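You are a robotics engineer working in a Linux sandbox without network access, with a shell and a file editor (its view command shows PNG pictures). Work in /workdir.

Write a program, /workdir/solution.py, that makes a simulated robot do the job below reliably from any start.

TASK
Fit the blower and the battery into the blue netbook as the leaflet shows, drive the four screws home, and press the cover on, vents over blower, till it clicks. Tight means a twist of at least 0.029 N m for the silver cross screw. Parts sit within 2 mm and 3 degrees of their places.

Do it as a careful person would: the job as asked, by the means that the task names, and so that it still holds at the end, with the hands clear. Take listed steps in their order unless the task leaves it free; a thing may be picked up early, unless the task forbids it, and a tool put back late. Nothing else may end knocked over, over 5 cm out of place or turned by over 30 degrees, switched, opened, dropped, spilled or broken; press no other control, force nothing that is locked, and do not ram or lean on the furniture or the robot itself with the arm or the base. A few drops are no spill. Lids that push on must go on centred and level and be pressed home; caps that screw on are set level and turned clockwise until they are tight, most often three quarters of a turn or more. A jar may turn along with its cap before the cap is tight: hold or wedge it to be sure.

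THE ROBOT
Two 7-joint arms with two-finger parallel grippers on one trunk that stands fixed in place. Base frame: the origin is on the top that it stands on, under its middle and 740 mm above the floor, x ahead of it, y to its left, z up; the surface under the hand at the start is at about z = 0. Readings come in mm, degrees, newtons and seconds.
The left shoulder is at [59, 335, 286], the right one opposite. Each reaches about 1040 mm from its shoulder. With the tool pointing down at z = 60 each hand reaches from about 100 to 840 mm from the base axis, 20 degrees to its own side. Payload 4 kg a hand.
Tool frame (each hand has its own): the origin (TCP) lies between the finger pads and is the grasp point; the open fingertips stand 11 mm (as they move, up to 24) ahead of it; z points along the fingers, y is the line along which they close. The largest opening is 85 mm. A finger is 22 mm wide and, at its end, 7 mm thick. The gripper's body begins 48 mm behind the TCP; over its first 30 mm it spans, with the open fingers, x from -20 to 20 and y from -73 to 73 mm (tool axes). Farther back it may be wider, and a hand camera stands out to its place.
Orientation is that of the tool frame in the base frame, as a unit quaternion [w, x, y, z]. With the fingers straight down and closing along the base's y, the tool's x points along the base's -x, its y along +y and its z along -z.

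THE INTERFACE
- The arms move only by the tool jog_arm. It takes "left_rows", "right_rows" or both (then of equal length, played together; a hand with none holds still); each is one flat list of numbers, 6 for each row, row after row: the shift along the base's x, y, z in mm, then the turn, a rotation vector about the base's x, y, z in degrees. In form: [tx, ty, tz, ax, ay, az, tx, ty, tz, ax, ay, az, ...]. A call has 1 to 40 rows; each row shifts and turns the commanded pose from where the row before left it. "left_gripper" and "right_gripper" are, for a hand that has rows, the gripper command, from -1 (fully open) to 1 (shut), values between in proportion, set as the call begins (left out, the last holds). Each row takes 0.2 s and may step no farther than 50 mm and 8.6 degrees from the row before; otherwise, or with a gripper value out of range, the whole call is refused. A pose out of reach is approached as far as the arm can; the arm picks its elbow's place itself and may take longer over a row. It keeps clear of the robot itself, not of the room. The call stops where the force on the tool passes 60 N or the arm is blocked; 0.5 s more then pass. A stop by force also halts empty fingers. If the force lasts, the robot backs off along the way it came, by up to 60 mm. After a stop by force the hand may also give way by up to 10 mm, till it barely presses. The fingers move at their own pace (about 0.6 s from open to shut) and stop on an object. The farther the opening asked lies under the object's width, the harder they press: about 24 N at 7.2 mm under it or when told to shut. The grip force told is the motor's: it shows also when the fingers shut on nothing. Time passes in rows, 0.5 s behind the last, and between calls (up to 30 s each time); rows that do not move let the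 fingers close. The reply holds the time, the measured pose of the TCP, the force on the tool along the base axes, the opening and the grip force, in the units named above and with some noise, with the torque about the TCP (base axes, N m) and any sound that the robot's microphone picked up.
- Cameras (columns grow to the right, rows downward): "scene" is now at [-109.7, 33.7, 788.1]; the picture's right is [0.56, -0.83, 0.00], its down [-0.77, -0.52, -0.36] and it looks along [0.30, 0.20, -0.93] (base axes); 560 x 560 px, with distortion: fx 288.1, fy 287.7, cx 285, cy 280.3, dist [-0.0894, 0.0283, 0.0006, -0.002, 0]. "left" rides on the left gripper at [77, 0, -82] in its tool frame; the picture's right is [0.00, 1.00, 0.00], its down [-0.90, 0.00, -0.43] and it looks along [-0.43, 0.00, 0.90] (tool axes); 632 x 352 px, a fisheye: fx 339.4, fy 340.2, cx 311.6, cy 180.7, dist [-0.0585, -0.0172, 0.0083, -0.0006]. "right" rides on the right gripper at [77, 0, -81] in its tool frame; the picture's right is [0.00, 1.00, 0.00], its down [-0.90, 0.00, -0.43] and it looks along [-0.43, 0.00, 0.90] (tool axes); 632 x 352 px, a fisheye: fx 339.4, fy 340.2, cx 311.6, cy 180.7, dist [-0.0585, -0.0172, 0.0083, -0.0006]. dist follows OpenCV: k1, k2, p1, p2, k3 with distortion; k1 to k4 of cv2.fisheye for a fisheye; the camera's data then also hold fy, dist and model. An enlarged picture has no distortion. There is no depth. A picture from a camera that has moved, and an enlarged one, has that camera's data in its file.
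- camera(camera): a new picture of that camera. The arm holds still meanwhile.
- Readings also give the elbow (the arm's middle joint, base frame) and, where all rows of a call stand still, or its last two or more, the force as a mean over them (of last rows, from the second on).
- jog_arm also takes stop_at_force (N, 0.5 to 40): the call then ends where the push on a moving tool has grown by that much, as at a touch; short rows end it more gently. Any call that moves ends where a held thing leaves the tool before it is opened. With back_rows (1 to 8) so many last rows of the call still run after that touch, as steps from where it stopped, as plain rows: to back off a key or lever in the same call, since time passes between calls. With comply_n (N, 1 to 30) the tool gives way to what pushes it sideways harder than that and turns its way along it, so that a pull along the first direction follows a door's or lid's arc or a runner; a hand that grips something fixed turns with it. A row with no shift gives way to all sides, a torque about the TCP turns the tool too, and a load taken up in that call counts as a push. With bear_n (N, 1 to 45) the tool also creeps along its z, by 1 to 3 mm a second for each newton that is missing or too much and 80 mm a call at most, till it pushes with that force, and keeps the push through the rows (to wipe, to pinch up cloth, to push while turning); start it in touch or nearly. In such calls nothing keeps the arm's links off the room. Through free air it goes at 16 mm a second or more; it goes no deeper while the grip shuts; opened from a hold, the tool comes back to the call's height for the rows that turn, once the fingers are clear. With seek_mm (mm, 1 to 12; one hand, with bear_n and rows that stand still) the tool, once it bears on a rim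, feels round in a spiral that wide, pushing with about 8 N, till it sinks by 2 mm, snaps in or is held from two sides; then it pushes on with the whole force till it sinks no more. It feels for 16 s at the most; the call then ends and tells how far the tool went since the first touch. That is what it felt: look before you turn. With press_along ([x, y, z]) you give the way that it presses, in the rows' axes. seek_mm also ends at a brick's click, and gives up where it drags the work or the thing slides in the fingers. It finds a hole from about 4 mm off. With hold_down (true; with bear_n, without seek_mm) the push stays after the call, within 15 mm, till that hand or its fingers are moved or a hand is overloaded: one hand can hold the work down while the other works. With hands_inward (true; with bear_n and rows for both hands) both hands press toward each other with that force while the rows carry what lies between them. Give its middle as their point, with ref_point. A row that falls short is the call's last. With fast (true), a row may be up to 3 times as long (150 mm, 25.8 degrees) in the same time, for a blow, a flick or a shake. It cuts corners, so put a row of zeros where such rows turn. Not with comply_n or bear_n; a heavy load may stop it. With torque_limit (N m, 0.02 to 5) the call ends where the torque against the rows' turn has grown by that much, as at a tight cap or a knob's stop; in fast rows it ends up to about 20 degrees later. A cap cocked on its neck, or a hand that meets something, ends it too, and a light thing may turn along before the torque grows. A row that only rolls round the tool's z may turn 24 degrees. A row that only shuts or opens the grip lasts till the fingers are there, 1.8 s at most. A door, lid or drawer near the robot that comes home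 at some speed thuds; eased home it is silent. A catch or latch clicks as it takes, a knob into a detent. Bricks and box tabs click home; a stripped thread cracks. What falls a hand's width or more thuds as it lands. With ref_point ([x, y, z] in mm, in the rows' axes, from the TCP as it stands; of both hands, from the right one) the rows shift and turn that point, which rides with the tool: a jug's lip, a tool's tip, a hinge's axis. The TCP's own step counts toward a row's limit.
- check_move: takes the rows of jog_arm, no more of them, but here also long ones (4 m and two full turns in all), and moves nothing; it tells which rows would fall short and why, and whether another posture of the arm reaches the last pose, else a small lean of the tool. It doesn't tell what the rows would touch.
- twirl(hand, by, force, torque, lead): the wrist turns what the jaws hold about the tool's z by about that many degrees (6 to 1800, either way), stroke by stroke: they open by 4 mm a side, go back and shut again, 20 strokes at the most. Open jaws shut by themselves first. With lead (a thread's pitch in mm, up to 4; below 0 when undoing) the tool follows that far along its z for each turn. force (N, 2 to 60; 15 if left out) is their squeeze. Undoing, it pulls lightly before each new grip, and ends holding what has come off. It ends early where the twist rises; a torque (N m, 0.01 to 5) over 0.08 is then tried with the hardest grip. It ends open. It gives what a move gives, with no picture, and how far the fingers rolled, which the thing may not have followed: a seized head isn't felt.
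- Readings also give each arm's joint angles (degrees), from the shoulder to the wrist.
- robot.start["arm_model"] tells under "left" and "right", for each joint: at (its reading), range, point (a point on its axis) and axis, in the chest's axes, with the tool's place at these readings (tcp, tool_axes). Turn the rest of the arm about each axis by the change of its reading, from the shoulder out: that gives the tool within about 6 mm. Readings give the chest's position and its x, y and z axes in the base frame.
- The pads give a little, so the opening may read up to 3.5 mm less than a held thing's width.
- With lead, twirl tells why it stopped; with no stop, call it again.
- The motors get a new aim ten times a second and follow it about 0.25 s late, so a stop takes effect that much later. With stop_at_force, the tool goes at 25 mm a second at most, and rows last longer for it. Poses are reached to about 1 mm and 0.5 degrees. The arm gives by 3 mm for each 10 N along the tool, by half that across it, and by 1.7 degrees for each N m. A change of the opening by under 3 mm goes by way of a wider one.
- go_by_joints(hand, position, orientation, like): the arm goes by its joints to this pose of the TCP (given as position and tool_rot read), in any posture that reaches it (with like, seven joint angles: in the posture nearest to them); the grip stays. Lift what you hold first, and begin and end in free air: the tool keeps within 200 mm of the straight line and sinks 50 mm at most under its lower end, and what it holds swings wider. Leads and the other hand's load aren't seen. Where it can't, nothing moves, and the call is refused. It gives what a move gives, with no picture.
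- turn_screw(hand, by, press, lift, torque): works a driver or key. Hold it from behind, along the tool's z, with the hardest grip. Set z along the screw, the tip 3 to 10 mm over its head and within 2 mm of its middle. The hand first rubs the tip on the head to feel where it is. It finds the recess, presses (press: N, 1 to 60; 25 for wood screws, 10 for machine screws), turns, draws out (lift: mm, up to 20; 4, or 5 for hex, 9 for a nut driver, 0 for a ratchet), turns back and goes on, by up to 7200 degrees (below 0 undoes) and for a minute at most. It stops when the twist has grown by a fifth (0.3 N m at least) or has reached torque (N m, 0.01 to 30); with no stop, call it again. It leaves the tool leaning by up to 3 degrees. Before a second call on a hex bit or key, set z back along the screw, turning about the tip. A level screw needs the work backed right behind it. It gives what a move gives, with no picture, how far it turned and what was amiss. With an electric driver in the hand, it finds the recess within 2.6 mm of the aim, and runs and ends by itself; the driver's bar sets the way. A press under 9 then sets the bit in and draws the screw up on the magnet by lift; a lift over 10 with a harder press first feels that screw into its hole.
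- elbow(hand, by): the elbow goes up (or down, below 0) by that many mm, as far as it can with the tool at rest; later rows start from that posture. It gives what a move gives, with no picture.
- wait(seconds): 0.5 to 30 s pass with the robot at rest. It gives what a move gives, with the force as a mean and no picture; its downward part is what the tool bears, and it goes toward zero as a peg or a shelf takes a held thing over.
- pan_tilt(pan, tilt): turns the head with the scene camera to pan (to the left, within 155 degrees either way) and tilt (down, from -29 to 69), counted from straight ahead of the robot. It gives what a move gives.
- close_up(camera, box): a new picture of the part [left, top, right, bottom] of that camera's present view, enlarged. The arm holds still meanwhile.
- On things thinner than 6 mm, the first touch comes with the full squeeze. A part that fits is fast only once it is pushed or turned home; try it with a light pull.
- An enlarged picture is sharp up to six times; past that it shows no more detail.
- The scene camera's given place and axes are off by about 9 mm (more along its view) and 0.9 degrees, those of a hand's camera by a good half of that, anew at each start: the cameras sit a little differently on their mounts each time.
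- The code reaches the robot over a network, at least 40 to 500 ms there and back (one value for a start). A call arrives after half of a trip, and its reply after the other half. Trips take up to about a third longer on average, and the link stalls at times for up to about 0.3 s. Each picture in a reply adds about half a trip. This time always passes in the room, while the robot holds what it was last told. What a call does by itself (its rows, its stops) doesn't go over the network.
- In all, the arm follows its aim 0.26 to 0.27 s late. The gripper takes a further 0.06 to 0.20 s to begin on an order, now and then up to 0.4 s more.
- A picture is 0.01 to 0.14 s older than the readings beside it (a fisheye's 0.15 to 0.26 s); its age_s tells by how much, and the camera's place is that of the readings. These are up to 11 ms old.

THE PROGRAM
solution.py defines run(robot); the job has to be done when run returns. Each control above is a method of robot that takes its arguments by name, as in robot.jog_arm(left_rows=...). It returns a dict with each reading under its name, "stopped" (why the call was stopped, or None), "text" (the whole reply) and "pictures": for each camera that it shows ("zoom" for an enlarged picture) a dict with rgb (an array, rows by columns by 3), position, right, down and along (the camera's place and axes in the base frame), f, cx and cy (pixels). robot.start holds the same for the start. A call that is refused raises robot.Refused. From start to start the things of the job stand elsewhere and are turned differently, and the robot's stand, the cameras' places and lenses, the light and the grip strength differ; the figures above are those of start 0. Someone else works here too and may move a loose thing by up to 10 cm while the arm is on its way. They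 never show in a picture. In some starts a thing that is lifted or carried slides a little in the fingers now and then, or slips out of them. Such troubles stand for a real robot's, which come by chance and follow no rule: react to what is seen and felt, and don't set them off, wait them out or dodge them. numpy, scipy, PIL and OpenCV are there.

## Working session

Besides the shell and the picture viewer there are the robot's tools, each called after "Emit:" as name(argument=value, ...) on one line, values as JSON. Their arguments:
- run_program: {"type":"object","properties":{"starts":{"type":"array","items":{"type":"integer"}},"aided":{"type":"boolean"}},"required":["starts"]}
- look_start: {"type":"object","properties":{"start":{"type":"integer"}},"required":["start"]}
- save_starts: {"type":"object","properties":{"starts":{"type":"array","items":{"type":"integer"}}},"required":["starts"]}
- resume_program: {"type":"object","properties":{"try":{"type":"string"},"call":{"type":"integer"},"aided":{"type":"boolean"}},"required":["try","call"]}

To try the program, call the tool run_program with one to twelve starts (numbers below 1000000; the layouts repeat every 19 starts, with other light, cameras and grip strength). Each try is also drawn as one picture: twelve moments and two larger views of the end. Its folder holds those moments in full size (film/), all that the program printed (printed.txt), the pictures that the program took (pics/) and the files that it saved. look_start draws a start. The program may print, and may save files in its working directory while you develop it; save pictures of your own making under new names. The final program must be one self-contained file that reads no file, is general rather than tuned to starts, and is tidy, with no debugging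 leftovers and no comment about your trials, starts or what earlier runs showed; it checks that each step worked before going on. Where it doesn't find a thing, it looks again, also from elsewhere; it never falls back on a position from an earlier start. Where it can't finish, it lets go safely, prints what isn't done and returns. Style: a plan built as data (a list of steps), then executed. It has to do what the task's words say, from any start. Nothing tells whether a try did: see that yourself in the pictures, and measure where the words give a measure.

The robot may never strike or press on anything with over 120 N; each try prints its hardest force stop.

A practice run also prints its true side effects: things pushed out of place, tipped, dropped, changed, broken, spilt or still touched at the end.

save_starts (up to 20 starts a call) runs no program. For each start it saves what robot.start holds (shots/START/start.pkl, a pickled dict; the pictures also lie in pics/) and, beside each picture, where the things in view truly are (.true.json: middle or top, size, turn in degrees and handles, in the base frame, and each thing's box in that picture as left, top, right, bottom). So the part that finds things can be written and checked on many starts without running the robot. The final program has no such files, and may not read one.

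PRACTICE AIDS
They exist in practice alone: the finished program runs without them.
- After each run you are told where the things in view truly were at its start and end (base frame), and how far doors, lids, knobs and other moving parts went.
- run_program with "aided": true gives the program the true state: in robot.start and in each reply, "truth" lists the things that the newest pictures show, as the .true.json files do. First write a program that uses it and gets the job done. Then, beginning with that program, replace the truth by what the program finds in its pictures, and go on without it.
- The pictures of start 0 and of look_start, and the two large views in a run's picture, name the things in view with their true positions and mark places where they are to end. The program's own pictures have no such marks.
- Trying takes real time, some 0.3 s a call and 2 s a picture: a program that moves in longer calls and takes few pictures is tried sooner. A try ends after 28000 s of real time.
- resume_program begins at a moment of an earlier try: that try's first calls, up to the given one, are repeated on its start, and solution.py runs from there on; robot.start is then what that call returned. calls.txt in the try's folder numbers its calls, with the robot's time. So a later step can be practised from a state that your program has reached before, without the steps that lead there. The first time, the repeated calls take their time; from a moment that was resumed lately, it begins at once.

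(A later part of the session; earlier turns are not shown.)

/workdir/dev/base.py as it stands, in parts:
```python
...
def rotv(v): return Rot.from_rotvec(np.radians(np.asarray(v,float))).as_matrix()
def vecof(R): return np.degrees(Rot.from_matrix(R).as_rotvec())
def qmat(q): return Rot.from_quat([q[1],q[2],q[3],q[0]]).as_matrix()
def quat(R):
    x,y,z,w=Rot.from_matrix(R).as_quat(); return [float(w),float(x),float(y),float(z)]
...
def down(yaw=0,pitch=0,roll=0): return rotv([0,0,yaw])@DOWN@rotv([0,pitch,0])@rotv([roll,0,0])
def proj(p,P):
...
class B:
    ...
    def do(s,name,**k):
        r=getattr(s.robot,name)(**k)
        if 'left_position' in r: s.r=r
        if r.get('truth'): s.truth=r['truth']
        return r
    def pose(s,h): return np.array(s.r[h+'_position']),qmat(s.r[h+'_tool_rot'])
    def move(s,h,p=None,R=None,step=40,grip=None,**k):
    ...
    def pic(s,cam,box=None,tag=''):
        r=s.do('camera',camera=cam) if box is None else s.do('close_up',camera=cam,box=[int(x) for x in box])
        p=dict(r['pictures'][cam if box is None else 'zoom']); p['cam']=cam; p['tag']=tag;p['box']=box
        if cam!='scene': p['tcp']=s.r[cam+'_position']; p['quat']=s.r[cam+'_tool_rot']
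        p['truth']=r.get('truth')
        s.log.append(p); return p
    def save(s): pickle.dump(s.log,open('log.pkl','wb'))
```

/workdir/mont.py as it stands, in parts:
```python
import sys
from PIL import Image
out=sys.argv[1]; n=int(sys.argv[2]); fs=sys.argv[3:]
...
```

View /tmp/a.png

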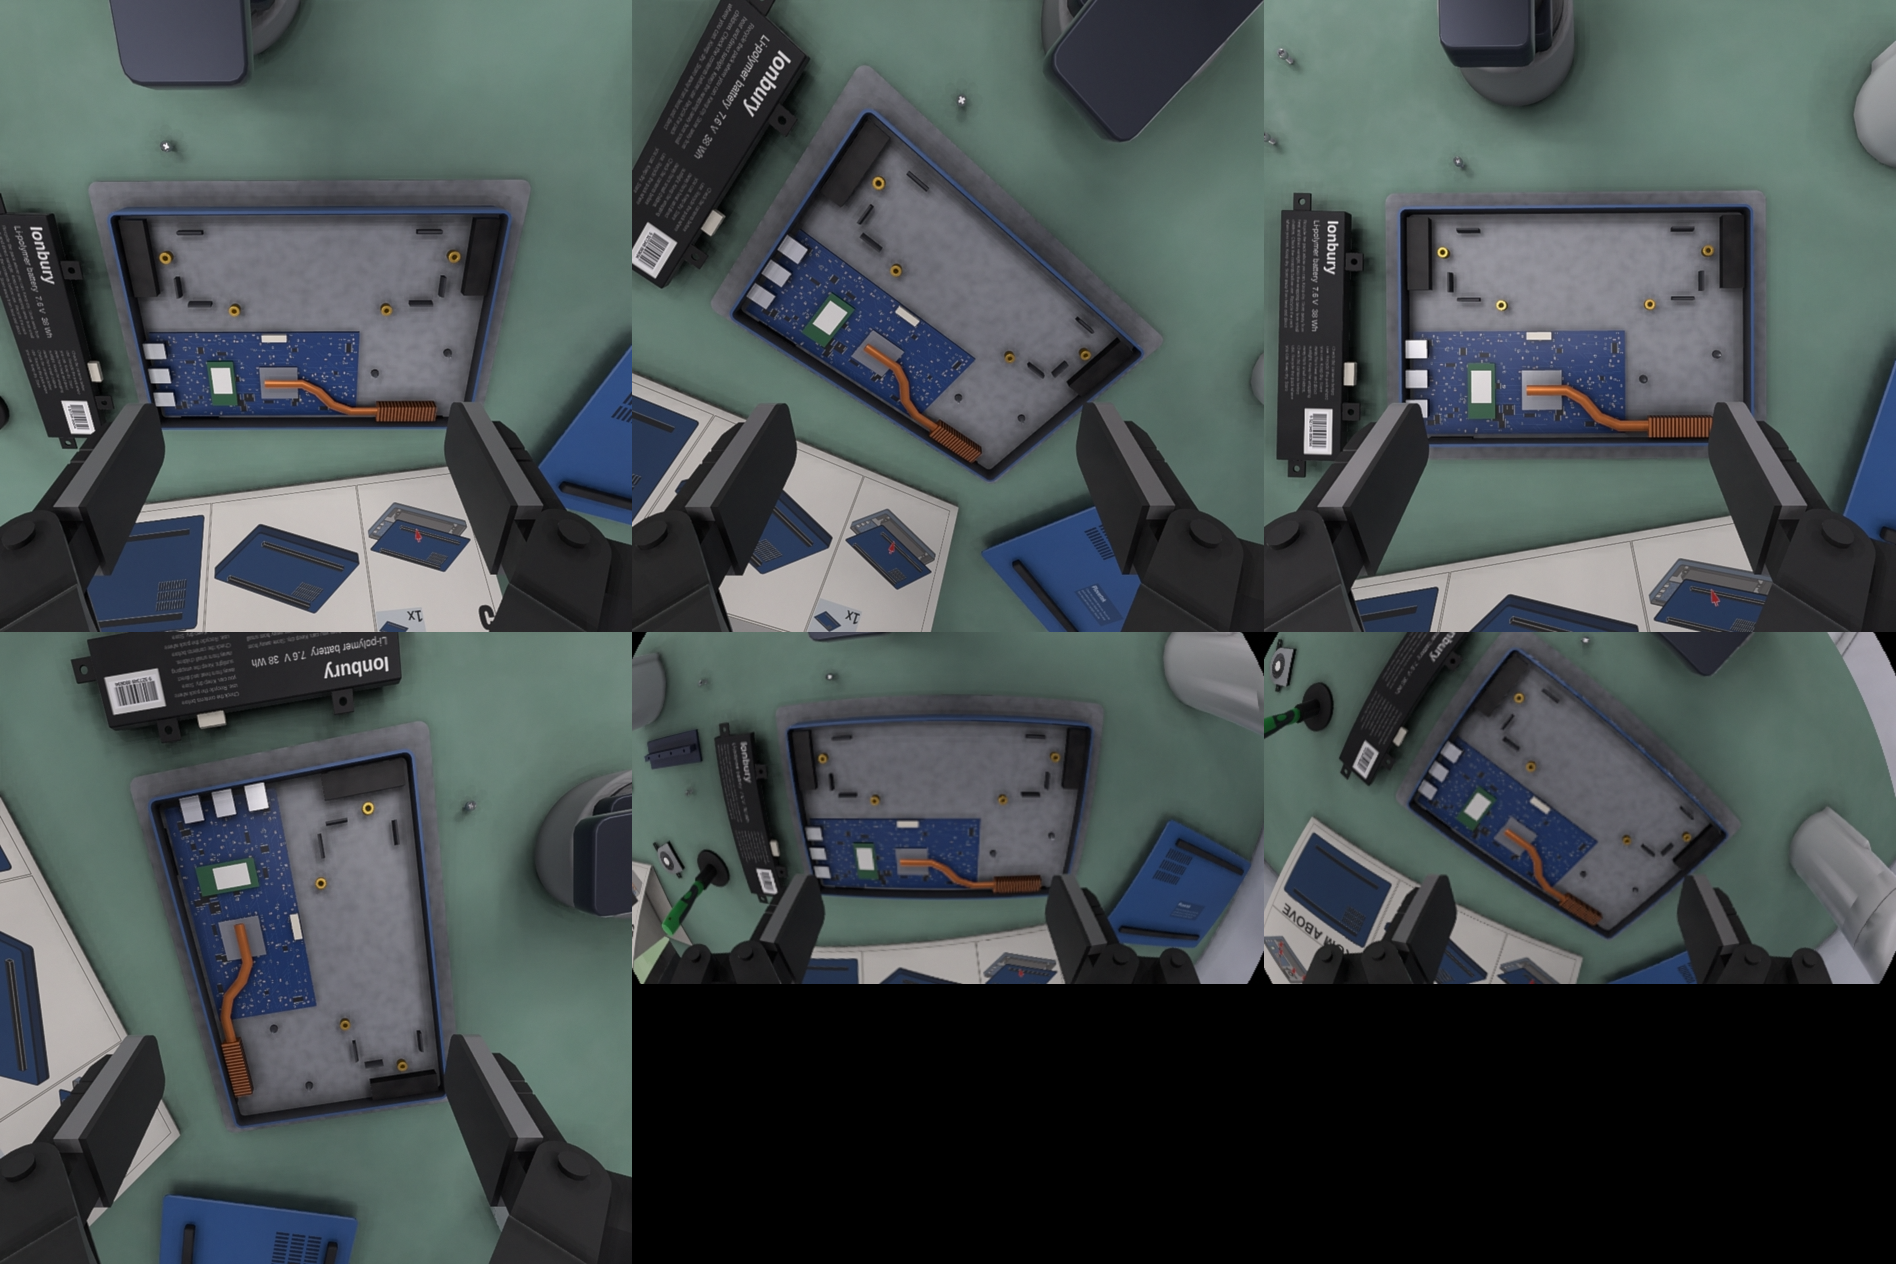

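View /tmp/b.png

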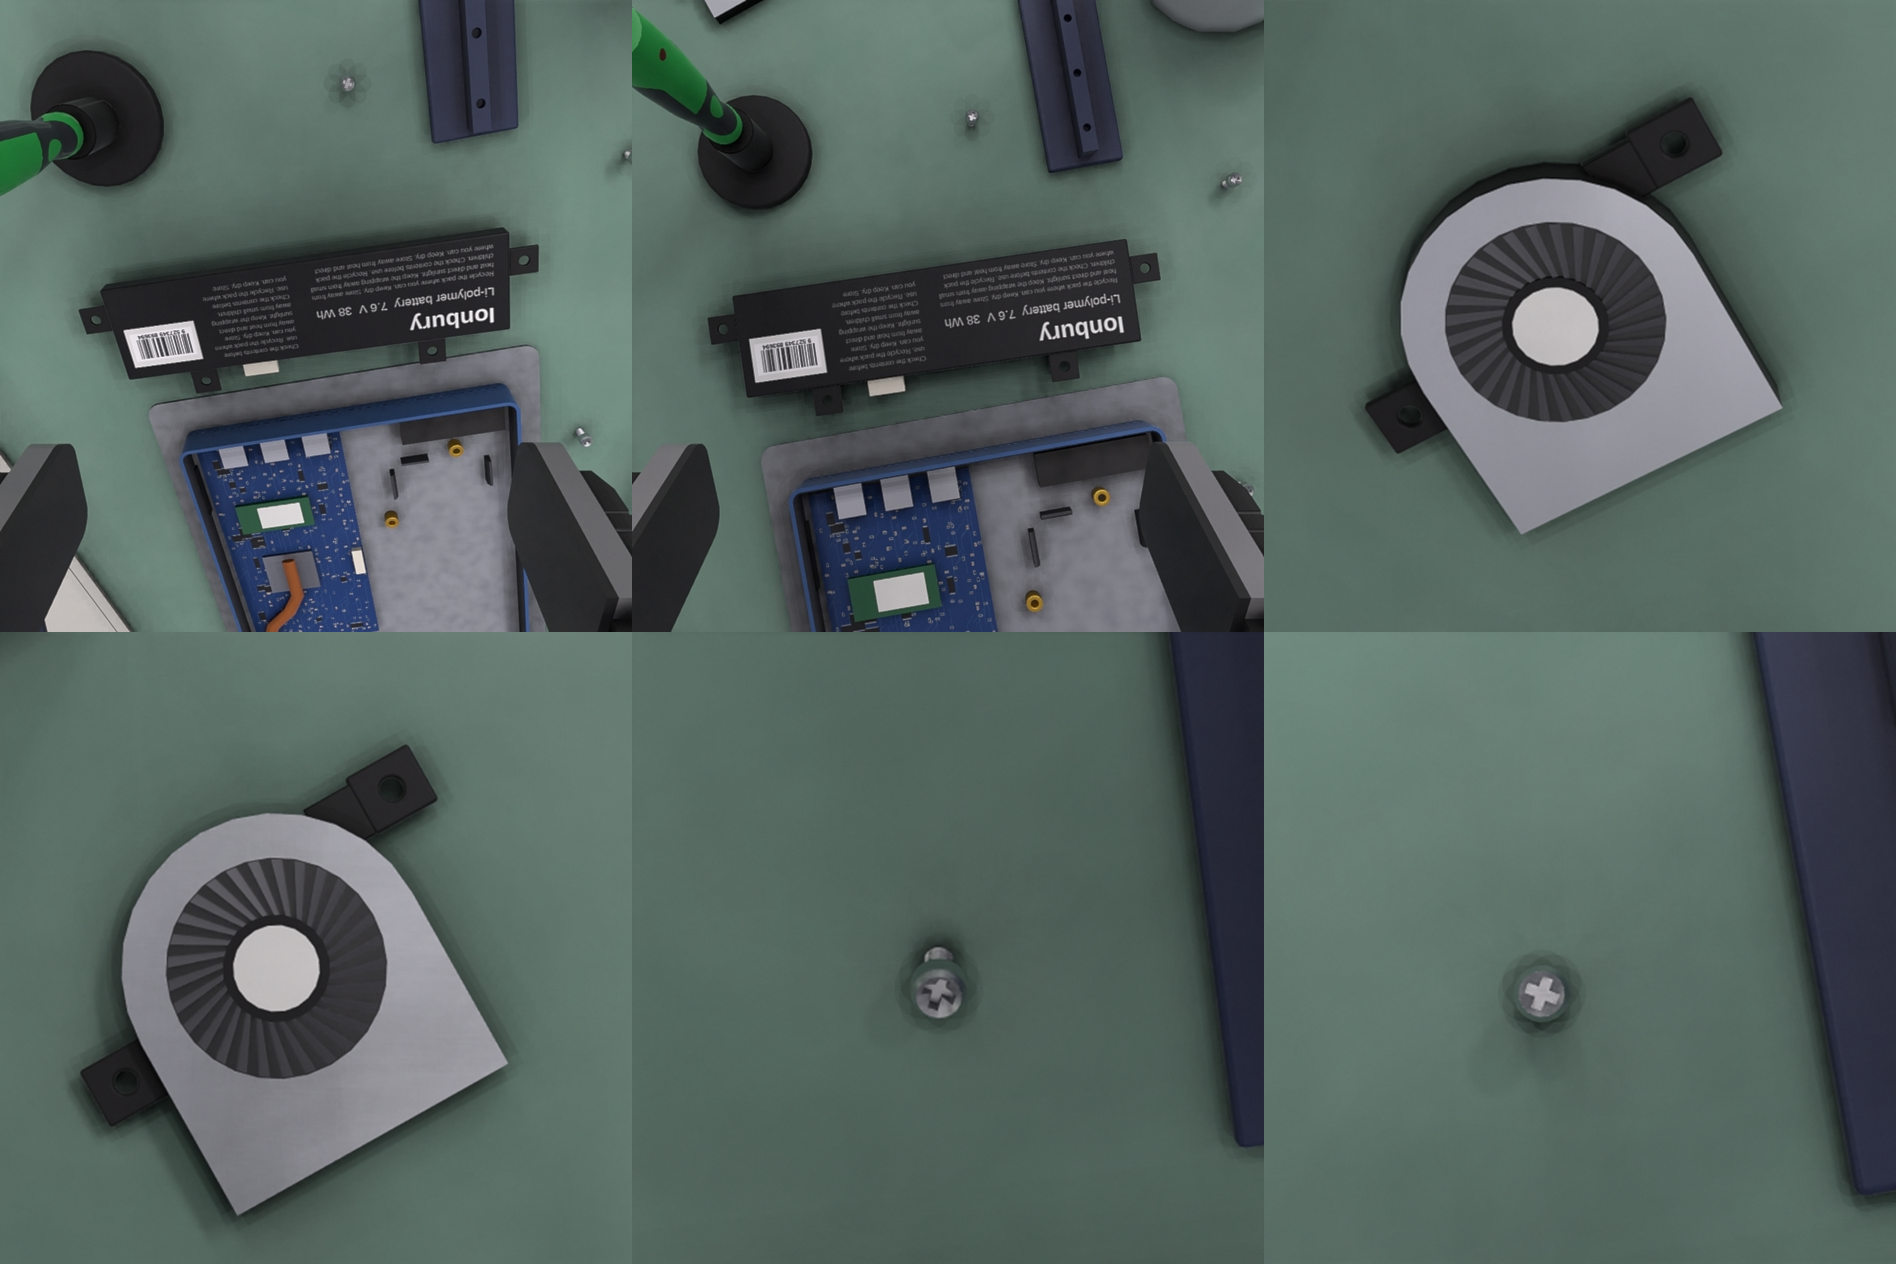

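```bash
cd /workdir/dev; cat > t1.py <<'E'
from base import *
from scipy.optimize import least_squares
L=pickle.load(open('../runs/004_start3/log.pkl','rb'))
def rings(rgb):
    im=rgb.astype(np.float32); R,G,Bl=im[...,0],im[...,1],im[...,2]
    y=np.clip((G-Bl)/(G+Bl+20),0,1)*( (G>0.62*R)&(R>G))
    m=(y>0.3).astype(np.uint8)
    n,lab,st,c=cv2.connectedComponentsWithStats(m)
    out=[]
    for i in range(1,n):
        if st[i,4]<25: continue
        x,y0,w,h=st[i,:4]
        blob=(lab==i).astype(np.uint8)
        cs,_=cv2.findContours(blob,cv2.RETR_EXTERNAL,cv2.CHAIN_APPROX_NONE)
        hull=np.zeros_like(blob); cv2.fillConvexPoly(hull,cv2.convexHull(cs[0]),1)
        hull=cv2.erode(hull,np.ones((3,3),np.uint8))
        v=(R+G)[hull>0]; thr=(np.percentile(v,80)+v.min())/2
        wt=np.clip(thr-(R+G),0,None)*hull
        ys,xs=np.nonzero(wt); ww=wt[ys,xs]
        out.append([np.average(xs,weights=ww),np.average(ys,weights=ww)])
    return np.array(out)
G=np.array([[185,-55,10],[220,-7,10],[220,107,10],[185,155,10]],float)
obs=[]
for p in L:
    if p['box'] is None or p['tag'] not in('nb','bat'): continue
    r=rings(p['rgb']); g=proj(p,G)
    for i in range(4):
        d=np.linalg.norm(r-g[i],axis=1)
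        if d.min()<30: obs.append((p,i,r[d.argmin()]))
    Rt=qmat(p['quat']); print(np.round(Rt.T@(p['position']-p['tcp']),2),np.round(Rt.T@p['along'],4),np.round(Rt.T@p['right'],4),p['f'],p['cx'],p['cy'])
def corr(p,x):
    A=np.stack([p['right'],p['down'],p['along']],1); q=dict(p)
    q['position']=p['position']+A@x[:3]; A=A@rotv(x[3:6]); q['right'],q['down'],q['along']=A.T
    if len(x)>6: q['f']=p['f']*(1+x[6])
    return q
for nx in (6,7):
    def res(x): return np.concatenate([proj(corr(p,x[:nx]),x[nx+3*i:nx+3+3*i])-u for p,i,u in obs])
    s=least_squares(res,np.r_[np.zeros(nx),G.ravel()])
    print(len(obs),'rms',np.sqrt(np.mean(s.fun**2)),np.round(s.x[:nx],3)); print(np.round(s.x[nx:].reshape(4,3)-[235,50,0],2))
    print(np.round(np.sqrt(np.diag(np.linalg.inv(s.jac.T@s.jac)))*0.3,2))
print(np.round(s.fun.reshape(-1,2),1).tolist())
E
python3 t1.py
```

```text
[ 77.54  -1.06 -81.45] [-0.4296  0.0014  0.9031] [-4.0e-04  1.0e+00 -1.7e-03] 396.8 316.1 324.7
[ 77.97   0.55 -81.37] [-0.4299 -0.0026  0.9029] [-0.0015  1.      0.0021] 396.8 316.1 324.7
[ 77.86  -0.72 -80.52] [-4.330e-01 -4.000e-04  9.014e-01] [0.0013 1.     0.001 ] 396.8 316.1 324.7
[ 77.68   0.62 -81.05] [-4.305e-01 -7.000e-04  9.027e-01] [-2.7e-03  1.0e+00 -6.0e-04] 396.8 316.1 324.7
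[ 76.67   0.11 -81.2 ] [-4.272e-01  3.000e-04  9.041e-01] [ 7.e-04  1.e+00 -1.e-04] 597.4 314.8 325.7
[ 77.62   0.82 -80.68] [-0.4299 -0.0012  0.9029] [-1.0e-04  1.0e+00  1.2e-03] 597.4 314.8 325.7
19 rms 0.3323559463402567 [-1.292 -5.345  1.469 -0.875  0.87   0.446]
[[ -60.34 -107.4    12.75]
 [ -17.19  -60.56   12.62]
 [ -17.43   59.14   15.03]
 [ -60.43  105.7    15.49]]
[0.81 0.82 0.38 0.14 0.14 0.05 0.17 0.17 0.34 0.16 0.16 0.4  0.18 0.24
 0.55 0.2  0.31 0.54]
19 rms 0.32621364563710753 [-0.623 -4.674  5.928 -0.766  0.766  0.424 -0.016]
[[ -60.43 -107.46   13.08]
 [ -17.29  -60.62   13.01]
 [ -17.49   59.26   15.05]
 [ -60.56  105.78   15.69]]
[0.94 0.95 3.34 0.16 0.16 0.05 0.01 0.18 0.18 0.42 0.18 0.17 0.49 0.19
 0.26 0.55 0.23 0.32 0.56]
[[-0.3, -0.3], [0.3, -0.3], [0.4, -0.0], [0.4, -0.0], [-0.3, -0.4], [-0.5, 0.0], [-0.5, 0.2], [-0.4, 0.3], [0.0, 0.5], [0.0, -0.2], [-0.0, -0.0], [-0.0, 0.6], [0.0, 0.2], [0.2, -0.3], [0.4, -0.5], [0.7, 0.2], [-0.3, 0.3], [-0.6, 0.0], [0.3, -0.3]]
```

```bash
cd /workdir/dev; cat > e2.py <<'E'
CAM=np.array([77,0,-81.5]); AL=np.array([-0.4315,0,0.902])
def lookat(b,h,P,dist,R):
    b.move(h,np.array(P)-R@(CAM+AL*dist),R)
def zoom(b,h,z,tag,c=(312,176)):
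    w=316/z
    return b.pic(h,[c[0]-w,c[1]-w/2,c[0]+w,c[1]+w/2],tag)
def run(robot):
    b=B(robot)
    h='right'
    b.move('left',[350,400,300])
    b.move(h,[330,-150,200])
    def tr(n=4):
        for i in range(n):
            r=b.do('wait',seconds=0.5); print('  ',r['t'],r[h+'_position'],r[h+'_tool_rot'],r[h+'_contact_force'])
    tr(6)
    for d in ([0.5,0,0],[0.5,0,0],[0,0.3,0],[0,0,-2],[0,0,0],[0,0,0],[-1,0,0],[0,30,0]):
        r=b.do('jog_arm',right_rows=d+[0,0,0]); print(d,r['t'],r[h+'_position']); tr(2)
    r=b.do('jog_arm',right_rows=[0,-30,0,0,0,0]+[0]*18); print(r['t'],r[h+'_position']); tr(2)
    for h,views in (('right',[(0,0),(40,0),(0,25),(80,10),(60,30),(-40,10),(-70,15),(0,-10)]),('left',[(0,0),(-40,0),(0,25),(-80,10),(-60,30),(40,10),(70,15),(0,-10)])):
        if h=='left':
            b.move('right',[330,-300,280],down())
        for yaw,pitch in views:
            lookat(b,h,[200,50,15],300,down(yaw,pitch)); tr(2)
            zoom(b,h,2,'nb')
    b.save()
E
cat base.py e2.py > ../solution.py
```

```text
(no output)
```

Emit:
run_program(starts=[3], aided=true)

```text
start 3: the program ran to its end; ended at 121 s after 100 calls; force stops 0; side effects: none; picture: runs/005_start3/film.png
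truly, at the start (base frame, mm): netbook blower middle [315.0, -371.0, 4.0], turned 19.0 degrees; flat netbook battery middle [242.0, -154.0, 17.0], turned -2.0 degrees; silver cross screw middle [78.0, -205.0, 6.0], turned -175.0 degrees; silver cross screw middle [100.0, -46.0, 6.0], turned 157.0 degrees; silver cross screw middle [206.0, -261.0, 6.0], turned 149.0 degrees; blue netbook cover middle [371.0, 415.0, 23.0], turned 71.0 degrees; leaflet middle [521.0, 10.0, 133.0], turned -80.0 degrees; green cross screwdriver middle [322.0, -265.0, 70.0], turned -113.0 degrees; screwdriver foot middle [322.0, -265.0, 20.0], turned -113.0 degrees; blue netbook middle [235.0, 50.0, 13.0], turned -90.0 degrees; leaflet middle [429.0, -650.0, 133.0], turned -90.0 degrees; screw rail middle [150.0, -285.0, 9.0], turned -90.0 degrees; new case fan middle [170.0, -450.0, 5.0], turned -90.0 degrees; mini computer lid middle [215.0, -620.0, 63.0], turned -90.0 degrees
truly, at the end (base frame, mm): netbook blower middle [315.0, -371.0, 4.0], turned 19.0 degrees; flat netbook battery middle [242.0, -154.0, 17.0], turned -2.0 degrees; silver cross screw middle [78.0, -205.0, 6.0], turned -175.0 degrees; silver cross screw middle [100.0, -46.0, 6.0], turned 157.0 degrees; silver cross screw middle [10.0, -190.0, 6.0], turned 178.0 degrees; silver cross screw middle [206.0, -261.0, 6.0], turned 149.0 degrees; blue netbook cover middle [371.0, 415.0, 23.0], turned 71.0 degrees; green cross screwdriver middle [322.0, -265.0, 70.0], turned -113.0 degrees; blue netbook middle [235.0, 50.0, 13.0], turned -90.0 degrees; screwdriver foot middle [322.0, -265.0, 20.0], turned -113.0 degrees; battery rest middle [242.0, -161.0, 6.0], turned -2.0 degrees; screw rail middle [150.0, -285.0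, 9.0], turned -90.0 degrees; new case fan middle [170.0, -450.0, 5.0], turned -90.0 degrees; mini computer lid middle [215.0, -620.0, 63.0], turned -90.0 degrees; leaflet middle [521.0, 10.0, 133.0], turned -80.0 degrees; leaflet middle [429.0, -650.0, 133.0], turned -90.0 degrees
7.6, 37.8, 64.2, 56.9] 
   78.8 [114.5, 50.1, 192.7] [0.085, 0.001, 0.996, -0.001] [0.8, -0.7, -0.6]
   80.0 [114.5, 50.1, 192.7] [0.085, 0.001, 0.996, -0.001] [1.4, -0.9, 0.4]
move right [ 330. -300.  280.] err [ 0.9  1.6 -1. ] [ 0.   -0.34  0.11] q [-61.5, 40.2, -111.7, 113.3, 37.3, 85.0, 120.5] 
move left [147.6  50.  204.1] err [-0.2  0.3  0.3] [ 0.23 -0.11  0.  ] q [-78.2, -7.9, -142.5, 120.5, -5.8, 53.5, 118.9] 
   87.8 [147.4, 50.4, 204.4] [0.0, 0.0, 1.0, 0.0] [-0.1, 0.0, 0.7]
   89.0 [147.4, 50.4, 204.3] [0.0, 0.0, 1.0, 0.0] [0.0, -0.7, -0.3]
move left [159.8  83.7 204.1] err [-0.   0.1  0.1] [ 0.04  0.11 -0.24] q [-80.5, -3.9, -141.5, 124.5, -3.1, 52.6, 161.0] 
   92.1 [160.0, 83.8, 204.1] [0.0, 0.342, 0.94, 0.001] [-1.2, -0.8, -0.3]
   93.3 [160.0, 83.8, 204.1] [-0.001, 0.342, 0.94, 0.0] [-0.5, -0.4, -1.0]
move left [232.4  50.  208.5] err [ 0.8 -0.2 -1.3] [-0.2  -0.18  0.16] q [-112.1, -26.7, -139.7, 103.4, -28.6, 80.9, 163.4] 
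   96.5 [232.8, 50.0, 207.3] [-0.215, -0.001, 0.977, -0.003] [0.8, 0.1, -0.4]
   97.7 [232.8, 50.0, 207.3] [-0.215, -0.001, 0.977, -0.003] [0.1, -0.2, -0.5]
move left [196.7  68.5 210.3] err [15.  -9.5  0.5] [ 4.87  4.96 36.23] q [-124.3, -18.5, -175.0, 105.9, -6.0, 72.0, 175.9] 
   101.1 [211.6, 58.9, 210.6] [-0.141, 0.369, 0.918, 0.037] [0.3, -0.6, 0.0]
   102.3 [211.6, 58.9, 210.7] [-0.141, 0.369, 0.918, 0.037] [0.0, -0.2, -0.1]
move left [224.6   7.5 205. ] err [-12.1  42.5   4. ] [-9.35 -6.22 14.33] q [-122.7, -21.6, -175.2, 102.3, -4.8, 75.0, 175.2] 
   104.7 [212.8, 49.6, 209.5] [-0.153, 0.384, 0.909, 0.058] [0.5, 0.8, -0.3]
   105.9 [212.8, 49.6, 209.5] [-0.153, 0.384, 0.909, 0.058] [0.3, -0.1, 0.1]
move left [185.6  37.9 210.3] err [-0.6 -0.5  0.9] [-0.    0.26 -0.09] q [-92.6, -10.0, -140.2, 118.1, -20.1, 56.4, 103.6] 
   110.1 [185.2, 37.4, 211.0] [-0.084, -0.339, 0.937, -0.029] [0.7, -0.2, 0.9]
   111.3 [185.2, 37.4, 211.0] [-0.084, -0.339, 0.937, -0.029] [0.2, -0.3, -0.2]
move left [199.4  48.4 211.2] err [-0.1  0.6 -0.2] [ 0.07 -0.04  0.46] q [-92.7, -4.5, -136.5, 125.0, -22.7, 47.7, 80.3] 
   114.2 [199.3, 48.9, 211.0] [-0.105, -0.57, 0.811, -0.075] [0.4, 0.8, 0.0]
   115.4 [199.3, 48.9, 211.0] [-0.105, -0.57, 0.811, -0.075] [0.3, -0.1, -0.4]
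move left [115.5  50.  192.1] err [ 0.2 -0.5  1.2] [-0.22 -0.33 -0.13] q [-67.1, -7.1, -149.4, 124.6, 8.9, 48.1, 91.8] 
   119.4 [115.7, 49.6, 193.2] [0.09, 0.0, 0.996, -0.001] [0.0, 0.1, 0.4]
   120.5 [115.7, 49.5, 193.2] [0.09, 0.0, 0.996, -0.001] [-0.5, -0.4, -1.1]
```

```bash
cd /workdir/dev; sed -n 1,62p ../runs/005_start3/printed.txt | cut -c1-150; python3 - <<'E'
import re
s=open('t1.py').read()
s=s.replace("L=pickle.load(open('../runs/004_start3/log.pkl','rb'))","import sys\nL=[p for p in pickle.load(open('../runs/005_start3/log.pkl','rb')) if p['cam']==sys.argv[1]]").replace("G=np.array([[185,-55,10],[220,-7,10],[220,107,10],[185,155,10]],float)","G=np.array([[175,-57,14],[218,-10,14],[218,110,14],[175,157,14]],float)").replace(",p['f'],p['cx'],p['cy'])",")")
open('t1.py','w').write(s)
E
python3 t1.py right; python3 t1.py left
```

```text
move left [350. 400. 300.] err [-0.5  0.7  1. ] [-0.23 -0.11  0.  ] q [-90.4, 15.1, -90.9, 106.5, 15.6, 74.2, 175.2] 
move right [ 330. -150.  200.] err [-0.6  0.3 -1.4] [-0.23 -0.11  0.  ] q [-22.5, 33.4, -81.9, 115.7, 37.3, 64.6, 104.0] 
   6.9 [329.8, -150.1, 198.2] [0.0, 0.0, 1.0, 0.0] [-0.1, 0.8, 0.2]
   8.1 [329.8, -150.1, 198.3] [0.0, 0.0, 1.0, 0.0] [0.6, -0.1, 0.7]
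   9.2 [329.8, -150.1, 198.2] [0.0, 0.0, 1.0, 0.0] [0.1, 0.3, -0.1]
   10.4 [329.8, -150.1, 198.3] [0.0, 0.0, 1.0, 0.0] [-0.3, -0.5, -0.6]
   11.6 [329.8, -150.1, 198.3] [0.0, 0.0, 1.0, 0.0] [0.6, -0.1, -0.1]
   12.7 [329.8, -150.1, 198.3] [0.0, 0.0, 1.0, 0.0] [-0.6, 0.1, 0.0]
[0.5, 0, 0] 13.6 [329.8, -150.1, 198.3]
   14.7 [329.8, -150.1, 198.3] [0.0, 0.0, 1.0, 0.0] [0.0, -1.1, 0.8]
   15.9 [329.8, -150.1, 198.3] [0.0, 0.0, 1.0, 0.0] [-0.2, 0.1, -0.1]
[0.5, 0, 0] 16.8 [330.0, -150.0, 199.6]
   17.9 [331.0, -149.9, 199.3] [0.0, 0.0, 1.0, 0.0] [0.0, -0.3, 1.0]
   19.1 [330.9, -149.9, 199.3] [0.0, 0.0, 1.0, 0.0] [-0.2, -0.4, 0.2]
[0, 0.3, 0] 20.0 [330.9, -149.9, 199.3]
   21.1 [330.9, -149.9, 199.3] [0.0, 0.0, 1.0, 0.0] [-0.4, 0.1, -0.4]
   22.3 [330.9, -149.9, 199.3] [0.0, 0.0, 1.0, 0.0] [0.8, -0.2, -0.3]
[0, 0, -2] 23.1 [330.8, -150.0, 197.2]
   24.3 [330.8, -149.9, 197.4] [0.0, 0.0, 1.0, 0.0] [0.1, -0.2, -0.1]
   25.4 [330.8, -149.9, 197.4] [0.0, 0.0, 1.0, 0.0] [0.6, -0.6, -0.7]
[0, 0, 0] 26.3 [330.8, -149.9, 197.4]
   27.5 [330.8, -149.9, 197.4] [0.0, 0.0, 1.0, 0.0] [0.0, 0.1, -1.2]
   28.6 [330.8, -149.9, 197.4] [0.0, 0.0, 1.0, 0.0] [0.1, -0.1, 0.2]
[0, 0, 0] 29.5 [330.8, -149.9, 197.4]
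   30.6 [330.8, -149.9, 197.4] [0.0, 0.0, 1.0, 0.0] [0.6, -0.2, -0.1]
   31.8 [330.8, -149.9, 197.4] [0.0, 0.0, 1.0, 0.0] [0.3, -0.4, -0.2]
[-1, 0, 0] 32.7 [329.3, -149.5, 197.1]
   33.8 [329.4, -149.5, 197.1] [0.0, 0.0, 1.0, 0.0] [0.3, -0.2, -0.6]
   35.0 [329.4, -149.5, 197.1] [0.0, 0.0, 1.0, 0.0] [-0.2, -0.8, 0.3]
[0, 30, 0] 35.9 [329.1, -119.2, 197.6]
   37.0 [329.3, -119.2, 197.8] [0.0, 0.0, 1.0, 0.0] [0.4, 1.0, -0.7]
   38.2 [329.3, -119.2, 197.8] [0.0, 0.0, 1.0, 0.0] [-0.7, 0.1, -0.4]
39.6 [329.4, -148.4, 198.2]
   40.8 [329.4, -148.4, 198.2] [0.0, 0.0, 1.0, 0.0] [-0.3, 0.4, -0.5]
   41.9 [329.4, -148.4, 198.2] [0.0, 0.0, 1.0, 0.0] [0.6, -0.5, -0.3]
move right [147.6  50.  204.1] err [-0.9 -2.1 -1.7] [-0.23 -0.11  0.  ] q [32.7, 33.1, -66.6, 104.7, 33.6, 65.3, 68.9] 
   45.1 [147.1, 48.1, 202.5] [0.0, 0.0, 1.0, 0.0] [-0.2, 1.0, 0.3]
   46.3 [147.1, 48.1, 202.5] [0.0, 0.0, 1.0, 0.0] [-0.1, 0.4, -0.3]
move right [159.8  16.3 204.1] err [-0.  -0.3  0.8] [ 0.15 -0.07  0.24] q [21.8, 38.4, -81.4, 109.4, 40.9, 69.5, 102.7] 
   49.4 [160.7, 15.6, 205.1] [0.001, -0.343, 0.939, 0.0] [0.7, 0.2, -1.0]
   50.5 [160.7, 15.6, 205.1] [0.0, -0.343, 0.939, 0.0] [-0.8, 0.3, -0.1]
move right [232.4  50.  208.5] err [-0.9  0.4  0.1] [-0.16  0.29 -0.2 ] q [14.8, 51.3, -71.8, 87.9, 23.6, 77.9, 93.9] 
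   53.8 [231.7, 50.3, 208.7] [-0.218, 0.002, 0.976, 0.0] [-0.4, 0.3, -0.2]
   54.9 [231.7, 50.3, 208.6] [-0.218, 0.002, 0.976, 0.0] [-0.1, 0.6, 0.3]
move right [196.7  31.5 210.3] err [-0.8  0.1  0.1] [ 0.38 -0.23  0.33] q [27.1, 52.7, -85.9, 95.4, 47.0, 91.0, 141.6] 
   59.2 [196.2, 31.5, 210.4] [-0.064, -0.641, 0.763, -0.055] [-0.2, 0.9, 0.0]
   60.4 [196.2, 31.5, 210.4] [-0.064, -0.641, 0.763, -0.055] [0.8, -0.4, -0.3]
move right [224.6  92.5 205. ] err [ 0.5  1.2 -1.2] [-0.16  0.2   0.17] q [42.6, 63.8, -70.0, 59.1, 38.7, 112.0, 140.3] 
   63.4 [225.2, 93.3, 203.8] [-0.227, -0.483, 0.836, -0.129] [1.0, 0.0, -1.1]
   64.6 [225.1, 93.3, 203.8] [-0.227, -0.483, 0.836, -0.129] [0.6, 0.2, 0.7]
move right [185.6  62.1 210.3] err [0.  0.6 1.1] [-0.01 -0.11  0.07] q [25.2, 29.1, -57.6, 103.3, 18.8, 56.6, 52.0] 
   69.4 [185.6, 62.7, 211.4] [-0.081, 0.339, 0.937, 0.03] [-0.4, -0.8, 0.0]
   70.6 [185.6, 62.7, 211.3] [-0.081, 0.339, 0.937, 0.03] [-0.4, 0.5, 0.1]
move right [199.4  51.6 211.2] err [ 0.9 -0.6  0.4] [-0.16  0.03 -0.45] q [20.5, 21.0, -52.7, 111.7, 10.0, 44.1, 33.6] 
   73.5 [200.1, 50.9, 211.4] [-0.106, 0.57, 0.811, 0.073] [-0.2, 0.0, -0.2]
   74.6 [200.1, 50.9, 211.4] [-0.106, 0.57, 0.811, 0.073] [0.7, 0.2, -0.2]
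move right [115.5  50.  192.1] err [-1.2 -0.1  0.1] [-0.23  0.13 -0.02] q [49.3, 28.9, -57.2, 107.6, 37.8, 64.2, 56.9] 
   78.8 [114.5, 50.1, 192.7] [0.085, 0.001, 0.996, -0.001] [0.8, -0.7, -0.6]
   80.0 [114.5, 50.1, 192.7] [0.085, 0.001, 0.996, -0.001] [1.4, -0.9, 0.4]
move right [ 330. -300.  280.] err [ 0.9  1.6 -1. ] [ 0.   -0.34  0.11] q [-61.5, 40.2, -111.7, 113.3, 37.3, 85.0, 120.5] 
move left [147.6  50.  204.1] err [-0.2  0.3  0.3] [ 0.23 -0.11  0.  ] q [-78.2, -7.9, -142.5, 120.5, -5.8, 53.5, 118.9] 
   87.8 [147.4, 50.4, 204.4] [0.0, 0.0, 1.0, 0.0] [-0.1, 0.0, 0.7]
[ 77.9  -1.  -81.2] [-4.311e-01 -2.000e-04  9.023e-01] [-4.e-04  1.e+00  1.e-04]
[ 78.14   0.09 -81.  ] [-4.312e-01 -7.000e-04  9.022e-01] [-0.0016  1.      0.    ]
[ 77.44  -0.63 -81.27] [-4.311e-01 -9.000e-04  9.023e-01] [3.0e-04 1.0e+00 1.2e-03]
[ 77.7    0.58 -80.99] [-4.305e-01  3.000e-04  9.026e-01] [6.e-04 1.e+00 0.e+00]
[ 77.66   0.45 -80.54] [-0.4314 -0.0025  0.9021] [-6.0e-04  1.0e+00  2.4e-03]
[ 76.92  -0.84 -81.28] [-4.313e-01 -7.000e-04  9.022e-01] [-1.4e-03  1.0e+00  1.0e-04]
[ 76.74  -0.88 -81.51] [-4.305e-01  6.000e-04  9.026e-01] [ 2.e-04  1.e+00 -6.e-04]
[ 77.85  -0.72 -81.27] [-4.324e-01 -8.000e-04  9.016e-01] [-0.e+00  1.e+00  8.e-04]
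32 rms 1.1940979075729028 [  9.711  -4.013 -36.079  -0.577  -0.964   2.268]
[[ -68.14 -119.47   11.69]
 [ -17.76  -68.66   11.59]
 [ -13.09   65.61   13.48]
 [ -59.31  119.93   13.15]]
[0.71 0.66 8.44 0.1  0.11 0.26 0.87 3.01 0.26 0.61 1.68 0.25 0.58 1.7
 0.26 0.91 3.01 0.28]
32 rms 1.1938433292051698 [ 9.6810e+00 -3.8520e+00 -3.5199e+01 -5.4900e-01 -9.6000e-01  2.2120e+00
 -5.0000e-03]
[[ -68.13 -119.78   11.8 ]
 [ -17.65  -68.83   11.6 ]
 [ -13.09   65.82   13.47]
 [ -59.5   120.22   13.16]]
[0.72 0.71 8.56 0.11 0.11 0.28 0.01 0.87 3.06 0.31 0.64 1.71 0.25 0.58
 1.74 0.27 0.96 3.06 0.28]
[[0.1, -0.3], [0.1, -0.0], [-0.0, -0.6], [-0.1, -0.5], [0.4, -0.9], [0.5, -1.4], [0.5, 0.4], [0.5, 0.2], [-4.9, -1.1], [2.3, 0.3], [-0.5, 0.4], [-0.3, 0.6], [-0.4, 1.3], [-0.1, 0.4], [0.2, -0.5], [0.4, 0.4], [1.4, 2.6], [-1.8, -4.2], [0.1, 0.9], [-0.5, 1.0], [1.2, -0.8], [1.1, -1.3], [-0.2, -0.3], [-0.5, -0.1], [1.2, -1.0], [0.9, -1.1], [-0.1, 1.0], [-0.3, 1.4], [-1.6, 1.3], [-0.6, 1.5], [0.5, 0.3], [0.7, -0.2]]
[ 77.    0.2 -81.6] [-4.309e-01 -3.000e-04  9.024e-01] [3.e-04 1.e+00 6.e-04]
[ 7.753e+01 -8.000e-02 -8.185e+01] [-4.305e-01  4.000e-04  9.027e-01] [-0.0016  1.     -0.0012]
[ 77.34   0.44 -81.46] [-4.319e-01  8.000e-04  9.019e-01] [-0.0018  1.     -0.0017]
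[ 77.49   0.27 -81.29] [-0.4316 -0.0015  0.9021] [-9.0e-04  1.0e+00  1.3e-03]
[ 77.2   -0.09 -81.35] [-4.303e-01 -4.000e-04  9.027e-01] [-0.0000e+00  1.0001e+00  3.0000e-04]
[ 76.88   0.46 -81.58] [-4.301e-01 -2.000e-04  9.027e-01] [-1.e-04  1.e+00  2.e-04]
[ 7.675e+01  7.000e-02 -8.147e+01] [-4.307e-01 -3.000e-04  9.024e-01] [3.e-04 1.e+00 4.e-04]
[ 77.06   0.15 -81.94] [-4.299e-01 -9.000e-04  9.029e-01] [-4.e-04  1.e+00  9.e-04]
32 rms 0.6355904108552988 [-2.19  -2.462 24.862 -0.744 -0.323  0.8  ]
[[-59.71 -98.12  12.76]
 [-19.06 -55.41  12.7 ]
 [-17.24  55.54  14.64]
 [-56.19  99.58  14.35]]
[0.64 0.6  2.63 0.12 0.13 0.25 0.43 1.   0.23 0.32 0.53 0.22 0.24 0.56
 0.24 0.56 0.92 0.25]
32 rms 0.618867115395827 [-2.319 -3.446 15.006 -0.936 -0.286  0.712  0.039]
[[-59.37 -97.96  12.59]
 [-18.97 -55.17  12.85]
 [-17.32  55.36  14.72]
 [-56.19  99.43  14.01]]
[0.67 0.67 3.79 0.13 0.13 0.26 0.01 0.44 1.   0.24 0.33 0.53 0.23 0.24
 0.56 0.24 0.56 0.91 0.27]
[[-0.6, -0.9], [-0.5, -0.7], [0.6, -0.1], [0.6, -0.4], [-0.7, 0.3], [0.1, 0.6], [0.5, -0.9], [0.3, -0.2], [0.6, 0.2], [1.2, 0.1], [0.0, -0.2], [-0.4, 0.0], [-0.5, 0.2], [0.4, -0.6], [-0.5, 0.4], [-0.4, 0.6], [0.7, -0.4], [0.4, -0.6], [-0.4, 0.5], [-0.4, 0.5], [0.1, 0.2], [0.0, -0.5], [-0.5, -0.4], [-0.1, 0.1], [-0.3, 1.5], [-0.3, -0.6], [-0.3, -0.9], [-0.2, -0.7], [-1.3, 0.1], [-0.9, 1.1], [1.3, 1.1], [1.5, 0.4]]
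```

```bash
cd /workdir/dev; cat > kin.py <<'E'
class Kin:
    def __init__(s,m,chest):
        s.at=np.array(m['at']); s.lim=np.array(m['range'])
        s.pt=np.array(m['point'])+chest; s.ax=np.array(m['axis']); s.ax/=np.linalg.norm(s.ax,axis=1)[:,None]
        s.tcp=np.array(m['tcp'])+chest; s.R0=np.array(m['tool_axes']).T
        s.K=np.array([np.cross(np.eye(3),a) for a in s.ax])
    def fk(s,q):
        d=np.radians(np.atleast_2d(q)-s.at); n=len(d)
        R=np.tile(np.eye(3),(n,1,1)); t=np.zeros((n,3)); pts=[];axs=[]
        for j in range(7):
            pts.append(R@s.pt[j]+t); axs.append(R@s.ax[j])
            Rj=np.eye(3)+np.sin(d[:,j])[:,None,None]*s.K[j]+(1-np.cos(d[:,j]))[:,None,None]*(s.K[j]@s.K[j])
            R=R@Rj; t=pts[-1]-R@s.pt[j]
        return R@s.tcp+t,R@s.R0,np.stack(pts,1),np.stack(axs,1)
    def solve(s,p,R,q,it=30,lift=0.0):
        q=np.array(q,float)
        for i in range(it):
            P,Q,pts,axs=s.fk(q)
            e=np.concatenate([(p-P)/300,Rot.from_matrix(R@Q.transpose(0,2,1)).as_rotvec()],1)
            J=np.concatenate([np.cross(axs,P[:,None]-pts)/300,axs],2).transpose(0,2,1)
            Ji=J.transpose(0,2,1)@np.linalg.inv(J@J.transpose(0,2,1)+1e-3*np.eye(6))
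            dq=(Ji@e[...,None])[...,0]
            dq*=np.minimum(1,0.6/np.abs(dq).max(1,keepdims=True).clip(1e-9))
            q=q+np.degrees(dq); q=(q+180)%360-180; q[:,3]=np.clip(q[:,3],1,160)
        P,Q,pts,axs=s.fk(q)
        ok=(np.linalg.norm(P-p,axis=1)<0.5)&(Rot.from_matrix(R@Q.transpose(0,2,1)).magnitude()<0.003)
        return q,ok,pts
    def all(s,p,R,n=150):
        rng=np.random.default_rng(0)
        q,ok,pts=s.solve(np.array(p,float),R,rng.uniform(s.lim[:,0]*.8,s.lim[:,1]*.8,(n,7)))
        mar=np.minimum(q-s.lim[:,0],s.lim[:,1]-q)
        ok&=mar.min(1)>0.5
        return q[ok],pts[ok],mar[ok]
    def best(s,p,R,now):
        q,pts,mar=s.all(p,R)
        if not len(q): return None
        c=-pts[:,3,2]/3+np.sum(np.clip(20-mar,0,None)**2,1)/8+np.abs(q-now).sum(1)*0.05
        return q[c.argmin()]
def kins(b):
    st=b.robot.start
    b.K={h:Kin(st['arm_model'][h],np.array(st['chest position'])) for h in('left','right')}
def go(b,h,p,R):
    now=np.array(b.r[h+'_joint angles']); q=b.K[h].best(p,R,now)
    if q is None: print('no ik',h,np.round(p)); return False
    t=b.r['t']
    try: b.do('go_by_joints',hand=h,position=[float(x) for x in p],orientation=quat(R),like=[float(x) for x in q])
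    except b.robot.Refused as e: print('refused',h,np.round(p),np.round(q),e); return False
    p1,R1=b.pose(h)
    print('go',h,np.round(p),'err',np.round(p1-p,1),np.round(vecof(R1@R.T),1),'q',np.round(q),'dq',np.abs(np.array(b.r[h+'_joint angles'])-q).max().round(1),'dt',round(b.r['t']-t,1),b.r['stopped'] or '')
    return True
CAM=np.array([77,0,-81.5]); AL=np.array([-0.4315,0,0.902])
def lookat(b,h,P,dist,R): return go(b,h,np.array(P)-R@(CAM+AL*dist),R)
def zoom(b,h,z,tag,c=(312,176)):
    w=316/z; hh=min(w/2,c[1],351-c[1])
    return b.pic(h,[c[0]-w,c[1]-hh,c[0]+w,c[1]+hh],tag)
def campic(b,h):
    p,R=b.pose(h); s=b.robot.start['pictures'][h]; d={k:v for k,v in s.items() if k!='rgb'}
    d.update(position=p+R@CAM,right=R[:,1],along=R@AL,down=np.cross(R@AL,R[:,1])); return d
def zoomat(b,h,P,z,tag):
    c=proj(campic(b,h),P)
    if not(20<c[0]<612 and 10<c[1]<342): return None
    w=min(316/z,c[0],631-c[0]); hh=min(w/2,c[1],351-c[1])
    return b.pic(h,[c[0]-w,c[1]-hh,c[0]+w,c[1]+hh],tag)
E
cat > e3.py <<'E'
def run(robot):
    b=B(robot); kins(b)
    b.move('left',[350,400,300])
    G=np.array([[175,-57,14],[218,-10,14],[218,110,14],[175,157,14]],float)
    for h,views in (('right',[(0,0,230),(60,0,230),(0,25,230),(90,10,300),(170,10,250),(-50,10,200),(-90,15,330),(0,-10,330)]),('left',[(0,0,230),(60,0,230),(0,25,230),(90,10,300),(170,10,250),(-50,10,200),(-90,15,330),(0,-10,330)])):
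        if h=='left':
            b.move('right',[330,-350,280],down())
        for i,(yaw,pitch,d) in enumerate(views):
            if not lookat(b,h,[200,50,15],d,down(yaw,pitch)): continue
            b.do('wait',seconds=0.5)
            for k,g in enumerate(G): zoomat(b,h,g,6,f's{k}')
        for g in (-1,0,0.8,1):
            b.do('jog_arm',**{h+'_rows':[0]*12,h+'_gripper':g}); b.do('wait',seconds=0.5); print(g,b.r[h+'_opening'])
            zoom(b,h,1.8 if g<0.5 else 4,f'fing{g}',(312,262))
    b.save()
E
cat base.py kin.py e3.py > ../solution.py
```

```text
(no output)
```

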